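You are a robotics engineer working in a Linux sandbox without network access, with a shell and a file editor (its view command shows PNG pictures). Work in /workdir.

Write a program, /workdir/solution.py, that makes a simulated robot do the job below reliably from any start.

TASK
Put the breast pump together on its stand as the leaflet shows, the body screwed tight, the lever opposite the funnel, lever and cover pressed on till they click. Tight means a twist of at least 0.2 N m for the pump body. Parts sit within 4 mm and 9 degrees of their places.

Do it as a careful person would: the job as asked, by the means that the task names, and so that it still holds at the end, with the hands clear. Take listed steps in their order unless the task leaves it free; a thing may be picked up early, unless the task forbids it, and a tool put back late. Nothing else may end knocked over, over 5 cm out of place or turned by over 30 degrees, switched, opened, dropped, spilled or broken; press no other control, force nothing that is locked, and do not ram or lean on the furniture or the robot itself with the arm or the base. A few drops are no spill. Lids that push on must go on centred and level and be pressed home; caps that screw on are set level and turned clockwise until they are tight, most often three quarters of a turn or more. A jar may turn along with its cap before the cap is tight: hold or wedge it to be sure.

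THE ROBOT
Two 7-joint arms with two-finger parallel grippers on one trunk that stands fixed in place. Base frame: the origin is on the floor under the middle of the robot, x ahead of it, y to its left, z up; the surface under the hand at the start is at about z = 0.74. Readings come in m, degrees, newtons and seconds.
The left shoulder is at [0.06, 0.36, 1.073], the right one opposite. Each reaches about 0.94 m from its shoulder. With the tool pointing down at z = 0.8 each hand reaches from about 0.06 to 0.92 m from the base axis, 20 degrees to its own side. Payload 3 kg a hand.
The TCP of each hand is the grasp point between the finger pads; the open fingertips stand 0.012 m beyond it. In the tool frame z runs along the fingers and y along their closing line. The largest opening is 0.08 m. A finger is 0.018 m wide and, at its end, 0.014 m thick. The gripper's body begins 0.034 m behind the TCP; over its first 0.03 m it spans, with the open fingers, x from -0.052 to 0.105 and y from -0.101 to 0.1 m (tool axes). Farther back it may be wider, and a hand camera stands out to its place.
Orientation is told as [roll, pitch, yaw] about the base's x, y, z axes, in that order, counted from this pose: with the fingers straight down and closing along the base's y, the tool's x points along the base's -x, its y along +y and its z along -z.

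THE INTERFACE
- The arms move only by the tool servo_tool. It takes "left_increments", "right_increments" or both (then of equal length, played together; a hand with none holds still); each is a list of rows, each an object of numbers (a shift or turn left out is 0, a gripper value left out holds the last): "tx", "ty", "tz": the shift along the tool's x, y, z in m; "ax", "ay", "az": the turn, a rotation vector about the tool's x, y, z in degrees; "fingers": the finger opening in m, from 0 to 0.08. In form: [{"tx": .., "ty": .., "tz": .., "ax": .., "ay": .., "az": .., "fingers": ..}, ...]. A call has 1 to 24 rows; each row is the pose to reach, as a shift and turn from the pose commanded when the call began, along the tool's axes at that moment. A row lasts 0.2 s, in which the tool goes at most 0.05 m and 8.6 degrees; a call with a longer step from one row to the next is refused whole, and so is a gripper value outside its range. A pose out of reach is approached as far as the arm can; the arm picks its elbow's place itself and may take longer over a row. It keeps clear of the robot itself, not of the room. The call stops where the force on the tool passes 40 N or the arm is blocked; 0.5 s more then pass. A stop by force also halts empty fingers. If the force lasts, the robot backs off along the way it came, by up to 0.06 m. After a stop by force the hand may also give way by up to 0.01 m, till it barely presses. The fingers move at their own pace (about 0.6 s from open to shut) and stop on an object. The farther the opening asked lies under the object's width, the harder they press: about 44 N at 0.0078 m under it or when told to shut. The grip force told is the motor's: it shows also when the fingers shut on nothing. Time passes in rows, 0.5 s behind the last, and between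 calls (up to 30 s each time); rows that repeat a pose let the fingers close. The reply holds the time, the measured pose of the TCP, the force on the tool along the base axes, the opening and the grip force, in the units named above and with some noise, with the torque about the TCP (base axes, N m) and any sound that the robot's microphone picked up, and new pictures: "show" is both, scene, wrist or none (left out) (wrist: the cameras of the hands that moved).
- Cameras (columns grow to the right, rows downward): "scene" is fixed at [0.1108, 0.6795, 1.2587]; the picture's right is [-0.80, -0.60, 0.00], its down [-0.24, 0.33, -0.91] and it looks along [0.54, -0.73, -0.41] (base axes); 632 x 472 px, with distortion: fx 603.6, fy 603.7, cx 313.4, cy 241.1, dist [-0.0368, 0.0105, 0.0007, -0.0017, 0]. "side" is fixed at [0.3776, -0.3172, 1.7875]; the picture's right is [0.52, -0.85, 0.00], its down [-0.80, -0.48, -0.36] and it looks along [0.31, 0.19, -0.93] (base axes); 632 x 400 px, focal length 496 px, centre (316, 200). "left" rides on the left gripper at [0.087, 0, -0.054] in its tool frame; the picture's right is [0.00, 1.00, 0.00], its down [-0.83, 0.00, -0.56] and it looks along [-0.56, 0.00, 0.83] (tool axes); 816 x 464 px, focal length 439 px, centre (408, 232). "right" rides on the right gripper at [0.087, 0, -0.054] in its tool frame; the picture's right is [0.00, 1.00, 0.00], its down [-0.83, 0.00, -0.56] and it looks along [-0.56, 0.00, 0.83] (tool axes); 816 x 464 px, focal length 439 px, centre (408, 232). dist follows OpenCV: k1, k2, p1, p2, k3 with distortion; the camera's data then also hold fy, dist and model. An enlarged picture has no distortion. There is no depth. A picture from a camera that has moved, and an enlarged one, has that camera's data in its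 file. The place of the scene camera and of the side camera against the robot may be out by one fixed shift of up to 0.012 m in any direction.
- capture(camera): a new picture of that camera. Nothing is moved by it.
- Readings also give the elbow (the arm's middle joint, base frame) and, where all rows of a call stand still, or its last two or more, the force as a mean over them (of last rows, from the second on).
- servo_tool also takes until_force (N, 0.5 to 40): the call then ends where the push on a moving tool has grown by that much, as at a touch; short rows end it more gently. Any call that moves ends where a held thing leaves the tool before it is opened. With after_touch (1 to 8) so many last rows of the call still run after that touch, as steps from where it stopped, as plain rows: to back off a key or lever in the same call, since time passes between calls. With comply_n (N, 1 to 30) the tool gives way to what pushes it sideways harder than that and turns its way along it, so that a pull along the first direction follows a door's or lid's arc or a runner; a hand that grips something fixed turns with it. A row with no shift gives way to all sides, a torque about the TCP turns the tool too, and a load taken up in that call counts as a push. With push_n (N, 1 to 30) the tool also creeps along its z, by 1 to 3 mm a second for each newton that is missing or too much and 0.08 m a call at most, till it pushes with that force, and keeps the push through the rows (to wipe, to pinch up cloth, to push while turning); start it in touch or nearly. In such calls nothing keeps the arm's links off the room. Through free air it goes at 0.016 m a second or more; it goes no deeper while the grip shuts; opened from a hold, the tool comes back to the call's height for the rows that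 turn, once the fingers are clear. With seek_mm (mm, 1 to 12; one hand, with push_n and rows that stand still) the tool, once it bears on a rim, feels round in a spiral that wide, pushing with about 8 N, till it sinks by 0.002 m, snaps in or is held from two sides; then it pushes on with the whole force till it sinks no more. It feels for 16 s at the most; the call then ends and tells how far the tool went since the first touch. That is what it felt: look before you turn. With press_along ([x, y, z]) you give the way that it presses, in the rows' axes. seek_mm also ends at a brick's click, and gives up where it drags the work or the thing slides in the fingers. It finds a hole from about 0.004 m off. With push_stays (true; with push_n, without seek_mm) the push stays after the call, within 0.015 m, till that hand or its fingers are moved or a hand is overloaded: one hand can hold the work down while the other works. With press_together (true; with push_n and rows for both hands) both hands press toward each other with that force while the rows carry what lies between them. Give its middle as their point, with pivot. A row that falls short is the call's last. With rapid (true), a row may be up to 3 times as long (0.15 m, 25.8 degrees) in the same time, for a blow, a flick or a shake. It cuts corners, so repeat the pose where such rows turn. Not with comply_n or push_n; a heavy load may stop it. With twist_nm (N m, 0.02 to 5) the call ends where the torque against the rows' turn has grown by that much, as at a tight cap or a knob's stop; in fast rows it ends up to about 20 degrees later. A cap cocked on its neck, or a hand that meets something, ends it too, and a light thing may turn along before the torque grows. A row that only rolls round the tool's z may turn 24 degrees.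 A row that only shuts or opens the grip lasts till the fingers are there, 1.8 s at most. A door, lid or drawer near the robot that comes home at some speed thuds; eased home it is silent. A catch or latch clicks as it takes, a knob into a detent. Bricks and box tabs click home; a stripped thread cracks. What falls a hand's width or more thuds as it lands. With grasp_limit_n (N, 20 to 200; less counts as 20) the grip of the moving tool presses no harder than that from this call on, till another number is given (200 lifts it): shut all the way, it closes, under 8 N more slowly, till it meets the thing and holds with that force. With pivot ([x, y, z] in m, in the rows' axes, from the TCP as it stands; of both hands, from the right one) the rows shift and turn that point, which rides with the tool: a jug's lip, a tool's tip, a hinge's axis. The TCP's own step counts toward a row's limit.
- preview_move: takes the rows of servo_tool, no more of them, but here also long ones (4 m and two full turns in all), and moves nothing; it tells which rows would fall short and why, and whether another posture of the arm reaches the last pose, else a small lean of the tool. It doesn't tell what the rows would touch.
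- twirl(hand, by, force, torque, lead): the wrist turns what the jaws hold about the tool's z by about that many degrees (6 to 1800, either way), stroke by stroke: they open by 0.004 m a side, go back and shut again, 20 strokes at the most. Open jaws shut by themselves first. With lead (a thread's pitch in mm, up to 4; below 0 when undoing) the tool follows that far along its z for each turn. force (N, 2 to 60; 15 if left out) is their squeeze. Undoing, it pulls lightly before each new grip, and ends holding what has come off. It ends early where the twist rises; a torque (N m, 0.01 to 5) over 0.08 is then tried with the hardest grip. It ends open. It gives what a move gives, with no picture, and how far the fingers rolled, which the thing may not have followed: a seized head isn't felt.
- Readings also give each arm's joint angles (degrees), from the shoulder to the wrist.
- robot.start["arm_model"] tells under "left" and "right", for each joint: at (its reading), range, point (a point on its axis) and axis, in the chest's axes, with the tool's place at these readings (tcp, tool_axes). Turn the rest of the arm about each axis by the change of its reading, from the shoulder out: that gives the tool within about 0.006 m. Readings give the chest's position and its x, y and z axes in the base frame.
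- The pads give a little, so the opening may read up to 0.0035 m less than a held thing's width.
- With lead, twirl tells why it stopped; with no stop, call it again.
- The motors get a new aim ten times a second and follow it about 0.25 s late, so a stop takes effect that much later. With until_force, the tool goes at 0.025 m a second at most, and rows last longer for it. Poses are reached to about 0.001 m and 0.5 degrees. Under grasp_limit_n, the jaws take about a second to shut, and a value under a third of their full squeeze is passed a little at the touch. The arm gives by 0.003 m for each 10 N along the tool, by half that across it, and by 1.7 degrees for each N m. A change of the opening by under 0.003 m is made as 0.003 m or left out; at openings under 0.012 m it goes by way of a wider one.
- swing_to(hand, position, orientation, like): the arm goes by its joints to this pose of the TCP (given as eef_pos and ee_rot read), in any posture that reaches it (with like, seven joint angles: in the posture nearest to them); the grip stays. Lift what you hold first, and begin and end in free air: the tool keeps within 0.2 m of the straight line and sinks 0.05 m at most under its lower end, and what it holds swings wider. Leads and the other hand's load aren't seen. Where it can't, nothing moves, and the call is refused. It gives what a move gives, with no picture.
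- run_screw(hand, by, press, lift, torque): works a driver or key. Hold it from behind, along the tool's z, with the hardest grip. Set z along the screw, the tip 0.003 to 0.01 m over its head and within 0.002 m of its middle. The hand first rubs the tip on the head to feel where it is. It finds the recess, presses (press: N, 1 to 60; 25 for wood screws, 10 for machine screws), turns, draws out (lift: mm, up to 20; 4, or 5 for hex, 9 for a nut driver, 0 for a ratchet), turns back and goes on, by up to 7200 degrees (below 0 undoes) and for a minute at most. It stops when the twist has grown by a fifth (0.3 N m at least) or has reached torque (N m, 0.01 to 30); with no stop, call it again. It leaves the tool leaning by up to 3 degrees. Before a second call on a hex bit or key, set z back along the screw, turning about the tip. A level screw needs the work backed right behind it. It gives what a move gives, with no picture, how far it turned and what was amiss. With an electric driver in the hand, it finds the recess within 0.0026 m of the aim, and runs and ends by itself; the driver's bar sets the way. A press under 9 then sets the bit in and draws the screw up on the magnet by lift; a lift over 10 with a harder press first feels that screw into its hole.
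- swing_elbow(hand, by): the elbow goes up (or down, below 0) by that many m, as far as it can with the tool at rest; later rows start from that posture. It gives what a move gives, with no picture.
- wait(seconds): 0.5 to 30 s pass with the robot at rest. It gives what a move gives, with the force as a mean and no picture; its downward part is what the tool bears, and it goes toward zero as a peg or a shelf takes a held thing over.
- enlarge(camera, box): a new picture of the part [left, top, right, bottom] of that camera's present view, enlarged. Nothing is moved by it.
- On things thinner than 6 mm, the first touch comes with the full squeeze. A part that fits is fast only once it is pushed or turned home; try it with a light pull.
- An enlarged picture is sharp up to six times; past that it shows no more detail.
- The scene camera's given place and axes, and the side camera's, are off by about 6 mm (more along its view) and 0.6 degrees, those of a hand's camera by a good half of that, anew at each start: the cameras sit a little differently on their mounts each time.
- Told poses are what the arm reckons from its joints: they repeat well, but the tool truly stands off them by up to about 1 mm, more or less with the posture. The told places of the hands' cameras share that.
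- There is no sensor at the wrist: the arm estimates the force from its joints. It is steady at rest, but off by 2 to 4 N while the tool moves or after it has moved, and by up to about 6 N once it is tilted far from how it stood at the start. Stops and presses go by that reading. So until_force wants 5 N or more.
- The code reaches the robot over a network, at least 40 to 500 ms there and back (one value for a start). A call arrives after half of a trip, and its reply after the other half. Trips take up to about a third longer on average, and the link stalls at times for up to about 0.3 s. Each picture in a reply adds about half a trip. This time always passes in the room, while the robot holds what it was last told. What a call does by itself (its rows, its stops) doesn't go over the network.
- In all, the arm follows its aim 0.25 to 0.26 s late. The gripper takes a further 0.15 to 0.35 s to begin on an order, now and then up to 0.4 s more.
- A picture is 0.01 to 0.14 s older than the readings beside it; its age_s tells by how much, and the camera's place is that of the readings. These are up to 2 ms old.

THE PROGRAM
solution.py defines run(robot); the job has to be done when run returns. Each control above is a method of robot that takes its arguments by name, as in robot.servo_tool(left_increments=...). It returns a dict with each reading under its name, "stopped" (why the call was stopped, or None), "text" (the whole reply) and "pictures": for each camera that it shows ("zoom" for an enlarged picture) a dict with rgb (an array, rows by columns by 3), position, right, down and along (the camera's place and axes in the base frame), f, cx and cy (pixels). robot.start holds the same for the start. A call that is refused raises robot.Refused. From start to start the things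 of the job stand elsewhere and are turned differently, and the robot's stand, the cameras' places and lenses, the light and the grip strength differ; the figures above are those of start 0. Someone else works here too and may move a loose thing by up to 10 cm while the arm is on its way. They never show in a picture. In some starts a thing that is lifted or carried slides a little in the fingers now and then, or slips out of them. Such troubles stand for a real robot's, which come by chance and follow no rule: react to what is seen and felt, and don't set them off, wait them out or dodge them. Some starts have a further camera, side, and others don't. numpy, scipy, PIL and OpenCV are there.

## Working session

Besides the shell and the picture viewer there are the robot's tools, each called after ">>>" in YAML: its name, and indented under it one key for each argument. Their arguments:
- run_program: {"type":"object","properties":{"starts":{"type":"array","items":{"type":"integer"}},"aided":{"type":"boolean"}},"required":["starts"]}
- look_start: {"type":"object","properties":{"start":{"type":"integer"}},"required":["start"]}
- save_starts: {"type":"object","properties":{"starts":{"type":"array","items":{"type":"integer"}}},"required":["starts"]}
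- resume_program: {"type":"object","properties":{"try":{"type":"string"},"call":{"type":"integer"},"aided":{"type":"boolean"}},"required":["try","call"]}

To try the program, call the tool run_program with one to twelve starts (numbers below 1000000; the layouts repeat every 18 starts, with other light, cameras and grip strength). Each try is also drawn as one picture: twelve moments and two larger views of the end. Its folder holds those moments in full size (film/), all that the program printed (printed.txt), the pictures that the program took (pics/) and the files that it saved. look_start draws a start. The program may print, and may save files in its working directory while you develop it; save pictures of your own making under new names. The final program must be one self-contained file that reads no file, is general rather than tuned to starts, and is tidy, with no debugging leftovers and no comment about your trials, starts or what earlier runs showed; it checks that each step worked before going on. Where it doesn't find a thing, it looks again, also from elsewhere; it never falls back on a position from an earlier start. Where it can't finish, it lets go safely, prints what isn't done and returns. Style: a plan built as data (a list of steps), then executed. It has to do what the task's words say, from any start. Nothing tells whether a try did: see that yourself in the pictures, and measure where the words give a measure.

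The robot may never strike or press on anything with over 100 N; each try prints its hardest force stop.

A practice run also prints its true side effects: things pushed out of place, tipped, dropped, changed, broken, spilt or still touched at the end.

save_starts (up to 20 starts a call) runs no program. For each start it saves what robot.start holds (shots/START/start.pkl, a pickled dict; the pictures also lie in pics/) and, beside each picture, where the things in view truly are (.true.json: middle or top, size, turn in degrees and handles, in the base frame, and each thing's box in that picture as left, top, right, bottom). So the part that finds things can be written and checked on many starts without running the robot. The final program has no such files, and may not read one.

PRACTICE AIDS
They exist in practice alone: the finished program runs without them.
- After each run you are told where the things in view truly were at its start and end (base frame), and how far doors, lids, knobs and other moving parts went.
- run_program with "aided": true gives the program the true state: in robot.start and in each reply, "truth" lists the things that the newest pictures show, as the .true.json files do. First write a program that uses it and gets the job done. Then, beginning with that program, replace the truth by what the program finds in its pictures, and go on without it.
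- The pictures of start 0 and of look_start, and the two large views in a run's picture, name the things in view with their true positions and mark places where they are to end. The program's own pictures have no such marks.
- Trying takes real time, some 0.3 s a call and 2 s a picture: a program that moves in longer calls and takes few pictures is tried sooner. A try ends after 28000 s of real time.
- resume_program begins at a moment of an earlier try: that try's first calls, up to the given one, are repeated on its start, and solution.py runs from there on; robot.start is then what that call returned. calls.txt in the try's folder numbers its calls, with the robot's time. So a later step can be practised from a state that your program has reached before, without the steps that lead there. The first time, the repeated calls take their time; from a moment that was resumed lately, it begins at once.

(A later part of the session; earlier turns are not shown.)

```bash
cd /workdir && sed -n 125,330p src/a_geometry.py; cat src/d_find.py
```

```text
                if r > 0:
                    a = 2 * np.pi * fractions(max(2 * np.pi * r, 8 * step), step)
                    rings.append(np.c_[r * np.cos(a), r * np.sin(a), np.full(len(a), z)])
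        return carry(self.place, np.vstack(rings))

    def chunks(self):
        """Sets of points whose convex hulls make up the solid."""
        a = 2 * np.pi * fractions(20, 1)
        rings = [carry(self.place, np.c_[r * np.cos(a), r * np.sin(a), np.full(len(a), z)]) for r, z in self.profile]
        return [np.vstack([rings[k - 1], rings[k]]) for k in range(len(rings)) if self.side[k - 1, 1] > 0]

    def outline(self, eye, step):
        """Points on the edges that face the eye, their tangents and their outward directions."""
        eye = spot(self.back, eye)
        found = [np.zeros((0, 9))]
        for k, (r, z) in enumerate(self.profile):
            before, after = self.normal[k - 1], self.normal[k]
            if r > 0 and self.rings:
                a = 2 * np.pi * fractions(2 * np.pi * r, step)
                out = np.c_[np.cos(a), np.sin(a), 0 * a]
                faces = [n[0] * (out @ eye - r) + n[1] * (eye[2] - z) > 0 for n in (before, after)]
                convex = before[0] * after[1] - before[1] * after[0] > 0
                sharp = before @ after < 0.6
                seen = convex & ((faces[0] != faces[1]) | (sharp & faces[0]))
                lift = unit(before + after)
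                found.append(np.c_[r * out + z * Z, np.cross(Z, out), lift[0] * out + lift[1] * Z][seen])
            if after[0] > 0.2:
                cosine = (r - after[1] * (eye[2] - z) / after[0]) / max(np.hypot(*eye[:2]), 1e-9)
                line = (r, z) + fractions(norm(self.side[k]), step)[:, None] * self.side[k]
                for sign in (-1, 1) if abs(cosine) < 0.98 else ():
                    a = np.arctan2(eye[1], eye[0]) + sign * np.arccos(cosine)
                    plane = np.array([[np.cos(a), np.sin(a), 0], Z])
                    directions = np.r_[self.side[k] @ plane, after @ plane]
                    found.append(np.c_[line @ plane, np.tile(directions, (len(line), 1))])
        found = np.vstack(found)
        axes = self.place[:3, :3].T
        return np.c_[carry(self.place, found[:, :3]), unit(found[:, 3:6] @ axes), unit(found[:, 6:] @ axes)]

    def hides(self, points, eye):
        p = carry(self.back, points)
        d = spot(self.back, eye) - p
        nr, nz = self.normal.T
        rest, slope = (self.normal * self.profile).sum(1) - nz * p[:, 2:], nz * d[:, 2:]
        dd, pd, pp = ((u[:, :2] * v[:, :2]).sum(1)[:, None] for u, v in ((d, d), (p, d), (p, p)))
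        a, b, c = nr ** 2 * dd - slope ** 2 + 1e-30, nr ** 2 * pd + rest * slope, nr ** 2 * pp - rest ** 2
        root = np.sqrt(np.maximum(b * b - a * c, 0))
        hidden = np.zeros(len(p), bool)
        for t in (np.clip((-b - root) / a, 0, 1), np.clip((-b + root) / a, 0, 1)):
            r = np.sqrt(np.maximum(pp + t * (2 * pd + t * dd), 0)) - self.profile[:, 0]
            z = p[:, 2:] + t * d[:, 2:] - self.profile[:, 1]
            along = (r * self.side[:, 0] + z * self.side[:, 1]) / (self.side ** 2).sum(1)
            hidden |= ((t > 0) & (np.abs(r * nr + z * nz) < 1e-5) & (along >= 0) & (along <= 1)).any(1)
        return hidden


class Hull:
    """The convex hull of some corners."""

    def __init__(self, corners):
        self.corners = np.array(corners, float) * MM
        hull = ConvexHull(self.corners)
        self.triangles = self.corners[hull.simplices]
        self.planes = np.unique(hull.equations.round(7), axis=0)
        self.edges = []
        for i, neighbours in enumerate(hull.neighbors):
            for k, j in enumerate(neighbours):
                normals = hull.equations[[i, j], :3]
                if i < j and normals[0] @ normals[1] < 0.999:
                    self.edges.append((self.corners[np.delete(hull.simplices[i], k)], normals))

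    def distance(self, points):
        return (points @ self.planes[:, :3].T + self.planes[:, 3]).max(-1)

    def surface(self, step):
        points = []
        for a, b, c in self.triangles:
            count = int(max(norm(a - b), norm(b - c), norm(c - a)) / step) + 1
            i, j = np.triu_indices(count + 1)
            points.append(a + np.outer(i / count, b - a) + np.outer(1 - j / count, c - a))
        points = np.vstack([self.corners] + points)
        return points[np.unique((points / step).round(), axis=0, return_index=True)[1]]

    def chunks(self):
        return [self.corners]

    def outline(self, eye, step):
        found = [np.zeros((0, 9))]
        for (a, b), normals in self.edges:
            if (normals @ (eye - a) > 0).any():
                line = a + np.outer(fractions(norm(b - a), step), b - a)
                found.append(np.c_[line, np.tile(np.r_[unit(b - a), unit(normals.sum(0))], (len(line), 1))])
        return np.vstack(found)

    def hides(self, points, eye):
        start = points @ self.planes[:, :3].T + self.planes[:, 3]
        change = self.planes[:, :3] @ eye + self.planes[:, 3] - start
        t = -start / np.where(change == 0, 1e-12, change)
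        return np.where(change < 0, t, 0).max(1, initial=0) < np.where(change >= 0, t, 1).min(1, initial=1)


def box(x, y, z):
    return list(itertools.product(x, y, z))


def rod(line, thickness, width):
    """An oval rod along a line of (x, z) points."""
    line = np.array([(x, 0, z) for x, z in line], float)
    oval = np.diag([1, width / thickness, 1, 1])
    return [Lathe([(0, 0), (thickness / 2, 0), (thickness / 2, norm(b - a)), (0, norm(b - a))],
                  frame(a * MM) @ turn_onto(Z, b - a) @ oval, rings=False) for a, b in zip(line, line[1:])]


@dataclass(eq=False)
class Shape:
    pieces: list
    colour: str = ""
    round: bool = True
    step: float = 2 * MM
    soft: bool = False

    def distance(self, points):
        return np.min([piece.distance(points) for piece in self.pieces], axis=0)

    def hides(self, points, eye):
        ray, offset = unit(eye - points), self.centre - points
        closest = np.maximum((offset * ray).sum(1), 0)[:, None] * ray
        near = np.flatnonzero(norm(offset - closest) < self.radius)
        hidden = np.zeros(len(points), bool)
        for piece in self.pieces if len(near) else ():
            hidden[near] |= piece.hides(points[near], eye)
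        return hidden

    def outline(self, eye, spacing=1):
        found = np.vstack([piece.outline(eye, self.step * spacing) for piece in self.pieces])
        found = found[~self.hides(found[:, :3] + 0.3 * MM * found[:, 6:], eye)]
        return found[:, :3], found[:, 3:6]

    @cached_property
    def points(self):
        return np.vstack([piece.surface(2 * self.step) for piece in self.pieces])

    @cached_property
    def grid(self):
        cell = self.step * 0.7
        low, high = self.points.min(0) - 20 * cell, self.points.max(0) + 20 * cell
        nodes = np.stack(np.meshgrid(*(np.arange(a, b, cell) for a, b in zip(low, high)), indexing="ij"), axis=-1)
        return low, cell, np.array([self.distance(layer) for layer in nodes], np.float32)

    def field(self, points):
        """The distance, read from a table; it levels off far from the shape."""
        low, cell, distances = self.grid
        return ndimage.map_coordinates(distances, ((points - low) / cell).T, order=1, cval=19 * cell)

    @cached_property
    def chunks(self):
        return [chunk for piece in self.pieces for chunk in piece.chunks()]

    @cached_property
    def centre(self):
        return (self.points.min(0) + self.points.max(0)) / 2

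    @cached_property
    def radius(self):
        return norm(self.points - self.centre).max() + MM

    @cached_property
    def rests(self):
        """Poses in which the shape can lie on a plane through the origin, the upright one first."""
        points = np.vstack([piece.surface(self.step / 2) for piece in self.pieces])
        corners = points[ConvexHull(points).vertices] - points.mean(0)
        downs = np.array([spot(turn(Z, 360 * share) @ turn(Y, slope), -Z) for slope in range(0, 181, 3)
                          for share in fractions(0 if self.round else 120 * np.sin(slope * DEG), 1)])
        heights = (downs @ corners.T).max(1)
        rests = []
        for k, near in enumerate(cKDTree(downs).query_ball_point(downs, 0.13 if self.round else 0.4)):
            if near[np.argmin(heights[near])] == k:
                pose = turn_onto(downs[k], -Z)
                rests.append(frame(-np.r_[spot(pose, self.centre)[:2], carry(pose, points)[:, 2].min()]) @ pose)
        return rests


@dataclass(eq=False)
class Thing:
    """A shape in its place. `squash` is how a grip deforms it, in its own axes."""
    shape: Shape
    pose: np.ndarray
    squash: np.ndarray = field(default_factory=lambda: np.eye(4))

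    @property
    def centre(self):
        return spot(self.pose, self.shape.centre)

    @property
    def points(self):
        return carry(self.pose, self.shape.points)

    def distance(self, points):
        return self.shape.distance(carry(inv(self.pose), points))

    def hides(self, points, eye):
        back = inv(self.pose)
        return self.shape.hides(carry(back, points), spot(back, eye))


# ------------------------------------------------------------------ finding things on the table

# Red against blue, and green against both, as logarithms counted from the table's own hue.
HUES = {"table": (0, 0), "white": (0.3, 0), "purple": (0.17, -0.5), "yellow": (1.5, 0.9), "green": (0.07, 0.5),
        "pink": (0.75, -0.7), "wood": (0.92, 0.11)}
LABEL = {colour: k + 1 for k, colour in enumerate(HUES)}
CELL, CORNER, CELLS = 3 * MM, np.array([0.15, -0.84]), (350, 560)
LEVELS = np.arange(2, 120, 5) * MM
LEDGES = (0, 0, 8, 22)  # a fallen part lies mostly on the table, else on a foot plate or the block


def silhouette(view, things, border=5):
    mask = np.zeros(view.size[::-1], np.uint8)
    for thing, chunk in ((thing, chunk) for thing in things for chunk in thing.shape.chunks):
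        pixels, depth = view.project(carry(thing.pose, chunk))
        if (depth > 0.01).sum() > 2:
            cv2.fillConvexPoly(mask, cv2.convexHull(pixels[depth > 0.01].clip(-2e4, 2e4).astype(np.int32)), 1)
    return cv2.dilate(mask, np.ones((2 * border + 1,) * 2)) > 0


def map_to_view(view, height=0):
    back = inv(view.pose)
    lens = np.array([[view.f, 0, view.middle[0]], [0, view.f, view.middle[1]], [0, 0, 1]])
    return lens @ np.c_[back[:3, :2] * CELL, spot(back, np.r_[CORNER, TABLE + height])]


def from_above(view, image, height=0):
    return cv2.warpPerspective(image, map_to_view(view, height), CELLS, flags=cv2.INTER_NEAREST | cv2.WARP_INVERSE_MAP)


def colour_labels(view):
    tones = np.log(cv2.GaussianBlur(np.asarray(view.picture["rgb"], np.float32), (0, 0), 1) + 4)
    hues = tones @ np.array([[1, -1], [0, 2], [-1, -1]], np.float32)
    hidden = silhouette(view, view.blockers)
    plain = hues[~hidden & (np.abs(hues[..., 1] - np.median(hues[::5, ::5, 1])) < 0.15)][::7]
    hues -= np.median(plain[plain[:, 0] < np.percentile(plain[:, 0], 12) + 0.17], axis=0)
    nearest = np.argmin([(hues[..., 0] - a) ** 2 + (hues[..., 1] - b) ** 2 for a, b in HUES.values()], axis=0)
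    return np.where(hidden, 0, nearest + 1).astype(np.uint8)


def share_of(colours, thing, view, labels):
    """How much of a thing's place in a view has one of the colours; nothing, if too little of it shows."""
    pixel = np.median(norm(thing.points - view.pose[:3, 3])) / view.f
    inside = labels[(ndimage.distance_transform_edt(silhouette(view, [thing], 0)) * pixel > 2 * MM) & (labels > 0)]
    return np.isin(inside, [LABEL[colour] for colour in colours]).mean() if len(inside) * pixel ** 2 > 0.011 ** 2 else 0


def vanished(thing, view, labels):
    return share_of(["table"], thing, view, labels) > 0.6


class Overview:
    """Maps of where each colour stands over the table, voted from several views."""

    def __init__(self, views):
        self.views, self.labels = views, [colour_labels(view) for view in views]
        bare = np.any([from_above(v, labels) == LABEL["table"] for v, labels in zip(views, self.labels)], axis=0)
        patches = ndimage.label(ndimage.binary_opening(bare, iterations=3))[0]
        cells = np.argwhere(patches == np.argmax(np.bincount(patches.ravel(), minlength=2)[1:]) + 1)
        self.top = np.zeros(bare.shape, np.uint8)
        if len(cells):
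            cv2.fillConvexPoly(self.top, cv2.convexHull(cells[:, ::-1].astype(np.int32)), 1)
        for view, labels in zip(views, self.labels):
            beyond = cv2.warpPerspective(self.top, map_to_view(view), labels.shape[::-1]) == 0
            labels[beyond & np.isin(labels, (LABEL["white"], LABEL["wood"]))] = 0

    def leave_out(self, things):
        for view, labels in zip(self.views, self.labels):
            labels[silhouette(view, things)] = 0

    def misses(self, thing):
        """In how many views the bare table shows where a thing should be."""
        return sum(vanished(thing, view, labels) for view, labels in zip(self.views, self.labels))

    def agreement(self, thing):
        """How well a thing's silhouettes coincide with the patches of its colour."""
        both = either = 0
        for view, labels in zip(self.views, self.labels):
            inside = silhouette(view, [thing], 0)
            near = cv2.dilate(inside.view(np.uint8), np.ones((25, 25))) > 0
            inside, seen = inside[near], labels[near]
            coloured, bare = seen == LABEL[thing.shape.colour], seen == LABEL["table"]
            both += (inside & coloured).sum()
            either += (inside & bare | coloured).sum() + 0.15 * (inside & ~bare & ~coloured).sum()
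        return both / (either + 50)

    def maps(self, colour):
        layers = []
        for height in LEVELS:
            votes = np.array([from_above(view, labels, height) for view, labels in zip(self.views, self.labels)])
            yes, no = ((votes == LABEL[c]).sum(0, dtype=np.float32) for c in (colour, "table"))
            layers.append(np.minimum((yes - 2 * no) / (yes + 2 * no + 1), self.top))
        return np.array(layers)


def resting_poses(name, maps, _views):
    """For each way a thing can rest, the poses whose footprints best match the maps."""
    shape = SHAPES[name]
    most = 1 if name == "leaflet" else max(2, sum(other.colour == shape.colour for other in SHAPES.values()))
    half = int(shape.radius / CELL) + 6
    for rest in shape.rests[:1] if name in FIXTURES else shape.rests + PERCHES.get(name, []):
        levels = 1 if name in FIXTURES else np.searchsorted(LEVELS, carry(rest, shape.points)[:, 2].max())
        plan = np.pad(maps[:levels].max(0), half)
        best, chosen = np.full(maps[0].shape, -1, np.float32), np.zeros(maps[0].shape)
        for spin in np.arange(0, 1 if shape.round and abs(rest[2, 2]) > 0.999 else 360, min(15, 1 / shape.radius)):
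            footprint = np.zeros((2 * half + 1,) * 2, np.uint8)
            cells = (carry(turn(Z, spin) @ rest, shape.points)[:, :2] / CELL).round().astype(int) + half
            footprint[cells[:, 1], cells[:, 0]] = 1
            gap = np.ones((int(3 * shape.step / CELL) // 2 * 2 + 1,) * 2)
            inside = ndimage.binary_fill_holes(cv2.morphologyEx(footprint, cv2.MORPH_CLOSE, gap))
            halo = ndimage.binary_dilation(inside, iterations=5) & ~ndimage.binary_dilation(inside)
            template = (inside / inside.sum() - 0.7 * halo / halo.sum()).astype(np.float32)
            score = cv2.matchTemplate(plan, template, cv2.TM_CCORR)
            chosen[score > best] = spin
            best = np.maximum(best, score)
        peaks = np.argwhere((best == ndimage.maximum_filter(best, 13)) & (best > 0.25))
        for row, column in sorted(peaks, key=lambda peak: -best[tuple(peak)])[:most]:
            yield frame(np.r_[CORNER + CELL * np.array([column, row]), TABLE]) @ turn(Z, chosen[row, column]) @ rest


def hugging(shape, lump, eyes, count=240):
    """Poses in any attitude that keep a shape inside a lump of cells, and on the rays that saw those cells."""
    dice, inside = np.random.default_rng(len(lump)), cKDTree(lump)
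    points, seen = thinned(shape.points, shape.radius / 4), dice.choice(lump, 120)
    rays = unit(seen - dice.choice(eyes, len(seen)))
    floors = TABLE + dice.choice(LEDGES, count) * MM
    poses = np.array([frame(lump.mean(0), rotation) @ frame(-points.mean(0))
                      for rotation in Rotation.from_quat(dice.normal(size=(count, 4))).as_matrix()])
    for lap in range(60):
        poses[:, 2, 3] = floors - (poses[:, 2, :3] @ shape.points.T).min(1)
        moved, rows = carry(poses, points), np.arange(len(poses))[:, None]
        along = moved @ rays.T - (seen * rays).sum(1)
        nearest = ((moved ** 2).sum(2, keepdims=True) - 2 * moved @ seen.T - along ** 2).argmin(1)
        on_rays = seen + along[rows, nearest, np.arange(len(seen)), None] * rays
        starts = np.hstack([moved, moved[rows, nearest]])
        pulls, middles = np.hstack([lump[inside.query(moved)[1]], on_rays]) - starts, starts.mean(1)
        arms = starts - middles[:, None]
        spins = np.cross(arms, pulls).sum(1) / (arms ** 2).sum((1, 2))[:, None]
        steps = np.c_[2 * pulls.mean(1) * (1, 1, 0), 3 * spins]
        order = np.argsort((pulls ** 2).sum((1, 2)))[:max(count - 7 * lap, 40)]
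        poses, floors = np.array([twist(steps[k], middles[k]) @ poses[k] for k in order]), floors[order]
    attitudes = poses[:, :3, 2 * shape.round:] * (1, 1, 1, 25)[2 * shape.round:]
    alike = np.abs(attitudes - attitudes[:, None]).max((2, 3)) < 0.17
    return poses[~np.tril(alike, -1).any(1)][:8]


def tumbled_poses(name, maps, views):
    """Poses for a part that may have fallen anyhow, at the weightiest lumps of its colour."""
    yield from resting_poses(name, maps, views)
    lumps = ndimage.label(maps > 0.45)[0]
    weights = np.bincount(lumps[LEVELS < 0.04].ravel(), np.maximum(maps[LEVELS < 0.04].ravel() - 0.45, 0) ** 2)
    for number in np.argsort(-weights)[:min(3, (weights > 0.5).sum())]:
        level, row, column = np.nonzero((lumps == number) & (maps > maps[lumps == number].max() - 0.2))
        lump = np.c_[CORNER + CELL * np.c_[column, row], TABLE + LEVELS[level]]
        eyes = [view.pose[:3, 3] for view in views if view.covers(view.project(lump.mean(0))[0]).any()]
        if eyes and name not in FIXTURES:
            yield from hugging(SHAPES[name], lump, eyes)


def resting_slack(thing):
    return STANDING if abs(thing.pose[2, 2]) > 0.999 else LYING


def find(names, guesses, least, overview, known):
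    """Looks for the named things. Each goes where its outline fits best and nothing fits better."""
    maps, offers, found = {}, [], {}
    overview.leave_out(known)
    for name in names:
        shape = SHAPES[name]
        if shape.colour not in maps:
            maps[shape.colour] = overview.maps(shape.colour)
        for pose in guesses(name, maps[shape.colour], overview.views):
            thing = Thing(shape, pose)
            traces = fit([([thing], resting_slack(thing))], overview.views, known, 10 * MM, spacing=2)
            thing.dbg = (support(traces, [thing]), overview.agreement(thing))  # dev
            offers.append((support(traces, [thing]) + overview.agreement(thing), name, thing))
    for merit, name, thing in sorted(offers, key=lambda offer: -offer[0]):
        taken = any((other.distance(thing.points) < 2 * MM).mean() > 0.1 for other in found.values())
        if merit > least and name not in found and not taken:
            found[name] = thing
    log("find", [(name, thing.dbg, found.get(name) is thing) for merit, name, thing in offers if merit > 1.2 or found.get(name) is thing])
    return found
```

```bash
cd /workdir && cat src/e_arm.py; python3 dev/build.py
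```

```text
# ------------------------------------------------------------------ reach and clearance

FINGERS_DOWN = np.diag([-1.0, 1.0, -1.0])
EASY = np.array([0, 0, 0, 110, 0, 55, -45.0])
FUSS = np.array([1 / 150, 0, 1 / 45, 1 / 150, 1 / 90, 1 / 90, 1 / 220])


def tool_pose(position, angles=(0, 0, 0)):
    return frame(position, Rotation.from_euler("xyz", angles, degrees=True).as_matrix() @ FINGERS_DOWN)


def tool_angles(pose):
    return Rotation.from_matrix(pose[:3, :3] @ FINGERS_DOWN).as_euler("xyz", degrees=True)


def backed(tools, distance):
    return tools @ frame(-distance * Z)


class Arm:
    """The arm's kinematics, for stacks of postures in degrees."""
    # The forearm bows toward the robot's middle: spheres by their distance from the wrist, offset and radius, in mm.
    FOREARM = np.array([(320, 0, 65), (260, 0, 62), (200, 25, 60), (140, 72, 45), (70, 88, 45), (0, 80, 55),
                        (0, 40, 55), (0, 0, 55)]) * MM
    RADII = np.r_[0.125, 0.09, 0.07, 0.065, 0.065, FOREARM[:, 2], 0.052, 0.052, 0.052]

    def __init__(self, model, chest):
        self.at = np.array(model["at"], float)
        self.low, self.high = np.array(model["range"], float).T + [[6], [-6]]
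        self.low[3] = max(self.low[3], 40)
        self.points, self.axes = carry(chest, np.array(model["point"])), unit(np.array(model["axis"]) @ chest[:3, :3].T)
        self.tool = chest @ frame(model["tcp"], Rotation.from_matrix(np.transpose(model["tool_axes"])).as_matrix())
        self.roll = np.sign(self.axes[6] @ self.tool[:3, 2])

    def chain(self, joints):
        pose = np.tile(np.eye(4), (len(joints), 1, 1))
        points, axes = [], []
        for point, axis, change in zip(self.points, self.axes, (joints - self.at).T * DEG):
            points.append(spot(pose, point))
            axes.append(pose[:, :3, :3] @ axis)
            spin = np.zeros((4, 4))
            spin[:3] = np.c_[np.cross(np.eye(3), axis), np.cross(point, axis)]
            pose = pose @ (np.eye(4) + np.multiply.outer(np.sin(change), spin)
                           + np.multiply.outer(1 - np.cos(change), spin @ spin))
        return np.stack(points, 1), np.stack(axes, 1), pose @ self.tool

    def tools(self, joints):
        return self.chain(joints)[2]

    def roll_room(self, joints, way):
        """How many degrees the wrist can still roll: way is 1 for clockwise, as seen along the tool, or -1."""
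        return self.high[6] - joints[..., 6] if way * self.roll > 0 else joints[..., 6] - self.low[6]

    def spheres(self, joints):
        points, axes, tools = self.chain(joints)
        shoulder, bend, elbow, wrist = (points[:, k] for k in (0, 2, 3, 5))
        forearm = unit(axes[:, 4] * ((elbow - wrist) * axes[:, 4]).sum(1, keepdims=True))
        inward = -np.sign(self.points[0, 1]) * axes[:, 5]
        return np.stack([shoulder, (shoulder + bend) / 2, bend, elbow - 0.05 * axes[:, 3], elbow + 0.05 * axes[:, 3]]
                        + [wrist + along * forearm + aside * inward for along, aside, _ in self.FOREARM]
                        + [spot(tools, -back * Z) for back in (0.16, 0.2, 0.24)], 1)

    def gaps(self, joints, cloud):
        """For each posture, the least distance from the arm's links to a cloud of points."""
        return (cKDTree(cloud).query(self.spheres(joints))[0] - self.RADII).min(1)

    def solve(self, tools, near=None):
        """Postures that reach the poses, and their awkwardness: infinite for a pose out of reach."""
        joints = np.array(np.broadcast_to(EASY if near is None else near, (len(tools), 7)), float)
        if not len(tools):
            return joints, np.zeros(0)
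        if near is None:
            joints[:, 0] = bearing(spot(tools, -0.2 * Z) - self.points[0]) * np.sign(self.axes[0, 2])
        for lap in range(45 if near is None else 12):
            points, axes, now = self.chain(joints)
            swing = Rotation.from_matrix(tools[:, :3, :3] @ np.swapaxes(now[:, :3, :3], 1, 2)).as_rotvec()
            miss = np.c_[(tools - now)[:, :3, 3] / 0.3, swing]
            slopes = np.concatenate([np.cross(axes, now[:, None, :3, 3] - points) / 0.3, axes], axis=2)
            wish = (EASY - joints) * FUSS ** 2 * 1200 * DEG * (near is None and lap < 38)
            wish[:, 6] = 0
            rest = miss - np.einsum("nji,nj->ni", slopes, wish)
            pull = np.linalg.solve(np.swapaxes(slopes, 1, 2) @ slopes + 0.003 * np.eye(6), rest[..., None])
            step = (wish + (slopes @ pull)[..., 0]) / DEG
            step *= np.minimum(1, 20 / (np.abs(step).max(1, keepdims=True) + 1e-9))
            if near is None and lap < 3:
                step = np.outer((swing * axes[:, 6]).sum(1) / DEG, np.eye(7)[6])
            joints[:, :6] = np.clip(joints + step, self.low, self.high)[:, :6]
            joints[:, 6] += step[:, 6]
            if near is None:
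                joints[:, 6] = EASY[6] + wrap(joints[:, 6] - EASY[6])
        spare = np.minimum(joints - self.low, self.high - joints)
        cost = (((joints - EASY) * FUSS) ** 2).sum(1) + 2 * np.exp(-np.abs(spare) / 10).sum(1)
        return joints, np.where((norm(miss) < 0.004) & (spare[:, 6] >= 0), cost, np.inf)

    def toward(self, tool, near, shift):
        """A pose shifted as far along a way as the arm reaches, and the posture there."""
        tools = np.array([frame(share * shift) @ tool for share in np.linspace(1, 0, 11)])
        joints, costs = self.solve(tools, near)
        k = np.argmax(np.r_[np.isfinite(costs[:-1]), True])
        return tools[k], joints[k]

    def behind(self, tool, near, distance):
        return self.toward(tool, near, -distance * tool[:3, 2])


def finger_room(tools, widths, cloud):
    """The least distances from the fingers, and from the rest of the gripper, to a cloud of points."""
    room = np.full((2, len(tools)), 0.05)
    widths = np.broadcast_to(widths, len(tools))
    for k, back in enumerate(inv(tools)):
        local = carry(back, cloud)
        local = local[(local[:, 2] < 0.03) & (np.abs(local[:, 1]) < 0.15)]
        if len(local):
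            room[1, k] = PALM.field(local).min()
            local[:, 1] = np.abs(local[:, 1]) - widths[k] / 2
            room[0, k] = FINGER.field(local).min()
    return room


def table_room(tools, widths):
    """The heights over the table of the fingers, and of the rest of the gripper."""
    up, height = tools[:, 2, :3].copy(), tools[:, 2, 3] - TABLE
    palm = (up @ np.vstack(PALM.chunks).T).min(1)
    up[:, 1] = -np.abs(up[:, 1])
    return height + [(up @ np.vstack(FINGER.chunks).T).min(1) + up[:, 1] * widths / 2, palm]


def thinned(points, spacing):
    return points[np.unique((points / spacing).round() @ (1, 1e4, 1e8), return_index=True)[1]]


# ------------------------------------------------------------------ ways to hold the parts

AROUND = np.arange(0, 360, 15)
SPINS = np.array([turn(Z, around) for around in np.arange(0, 360, 7.5)])
ANY_PITCH = tuple(range(-165, 181, 15))
ACROSS = tuple(pitch for pitch in ANY_PITCH if 60 <= abs(pitch) <= 120)


def grip_pose(height, around, pitch, depth):
    return backed(frame(height * MM * Z) @ turn(Z, around) @ turn(Y, 180 + pitch), depth * MM)


@dataclass
class Band:
    """A girdle by which a part can be held, in mm. Up to `seat` degrees of pitch it serves to fit the part.

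    The fingers close across the girdle or, if `rim` gives its radius, on its two faces. They keep `berth` steps
    of SPINS away from what juts out of it.
    """
    height: float
    width: float
    seat: float = -1
    cost: float = 0
    depths: tuple = (3.5, 7)
    place: np.ndarray = field(default_factory=lambda: np.eye(4))
    play: float = 1.5
    pitches: tuple = ANY_PITCH
    rim: float = 0
    berth: int = 0

    def poses(self, pitch, depth):
        if self.rim:
            edge = frame((self.rim * MM, 0, self.height * MM)) @ turn(X, 90 * np.sign(pitch))
            return SPINS @ edge @ grip_pose(0, 0, abs(pitch), depth)
        return self.place @ SPINS @ grip_pose(self.height, 0, pitch, depth)


def on_handle(x, z, lean, cost=1.5):
    place = frame(np.array([x, 0, z]) * MM) @ turn(Y, lean)
    return Band(0, 8.2, cost=cost, depths=(5, 8), place=place, play=2.5, pitches=ACROSS)


def on_rim(radius, low, high, cost=1.5):
    return Band((low + high) / 2, high - low, cost=cost, depths=(0, 6), pitches=ACROSS, rim=radius)


BANDS = {
    "stand": [Band(35, 64, seat=45)],
    "bottle": [Band(88.5, 37, seat=30), Band(59, 53, seat=60, cost=0.5), Band(40, 53), Band(15, 53, cost=0.3)],
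    "valve": [Band(20, 16, seat=30, depths=(7, 8.5)), Band(13, 36, cost=0.5), Band(5, 30.4, cost=0.3)],
    "body": [Band(66, 50, seat=0), Band(64, 50, cost=0.2), Band(8.5, 46.8), Band(35, 26, cost=0.2),
             Band(-10, 26.8, cost=0.6, place=PORT), on_rim(21, 0, 18), on_rim(21, 57, 80)],
    "diaphragm": [Band(20.5, 43, seat=15, depths=(8.5,)), Band(20, 43), Band(7, 36.4, cost=0.3)],
    "stem": [Band(34, 12, seat=45), Band(20, 12, cost=0.2), Band(1.5, 26.6, cost=1)],
    "lever": [Band(11, 51, seat=0, depths=(7,), berth=2), Band(11, 51, depths=(3.5,), berth=2),
              on_handle(-59.5, -25, 9), on_handle(-61, -40, 0), on_handle(-60.5, -52, 0), on_handle(-62, -63, 11, 2),
              on_handle(-62, -63, 23, 3), on_handle(-53, -1, 26, 2), on_handle(-61, -40, -12, 2.5),
              on_rim(23, 0, 22.8, 0)],
    "funnel": [Band(56.5, 55.8, seat=0, depths=(8.5,)), Band(52, 59.8, cost=1.2), Band(20, 25),
               Band(9, 19.6, cost=0.3)],
    "cushion": [Band(41, 48.8, seat=15, depths=(8.5,)), Band(41, 48.8, cost=0.5), Band(7, 13.6, cost=0.3)],
    "cover": [Band(17, 18, seat=15, depths=(5.5, 7.5)), Band(20, 18, cost=0.3), Band(7, 62, cost=0.5, depths=(7, 9.5))],
}


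@dataclass
class Grasps:
    """Tool poses in a part's axes. They come in runs that differ only by the turn round the band."""
    poses: np.ndarray
    widths: np.ndarray
    costs: np.ndarray
    seating: np.ndarray


def opened(width):
    return np.minimum(width + 14 * MM, 0.08)


def eased(width):
    return np.minimum(width + 8 * MM, 0.08)


@cache
def grasps_of(name):
    shape, runs = SHAPES[name], []
    for band in BANDS[name]:
        for pitch, depth in itertools.product(band.pitches, band.depths):
            poses = band.poses(pitch, depth)
            tried, width = poses[:1] if shape.round else poses, band.width * MM
            fits = finger_room(tried, width + 2 * band.play * MM, shape.points)[0] > 0
            for back in (0, 0.012, 0.03):
                room = finger_room(backed(tried[fits], back), opened(width), shape.points)
                fits[fits] = (room[0] > 0) & (room[1] > 4 * MM)
            fits = ndimage.minimum_filter1d(fits, 1 + 2 * band.berth, mode="wrap")
            cost = np.where(fits, band.cost + 0.1 * (depth - band.depths[0]), np.inf)
            seating = (pitch / 20) ** 2 if abs(pitch) <= band.seat else np.inf
            if fits.any():
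                runs.append((poses, *(np.full(len(poses), value) for value in (width, cost, seating))))
    return Grasps(*(np.concatenate(column) for column in zip(*runs)))


2320 lines
```

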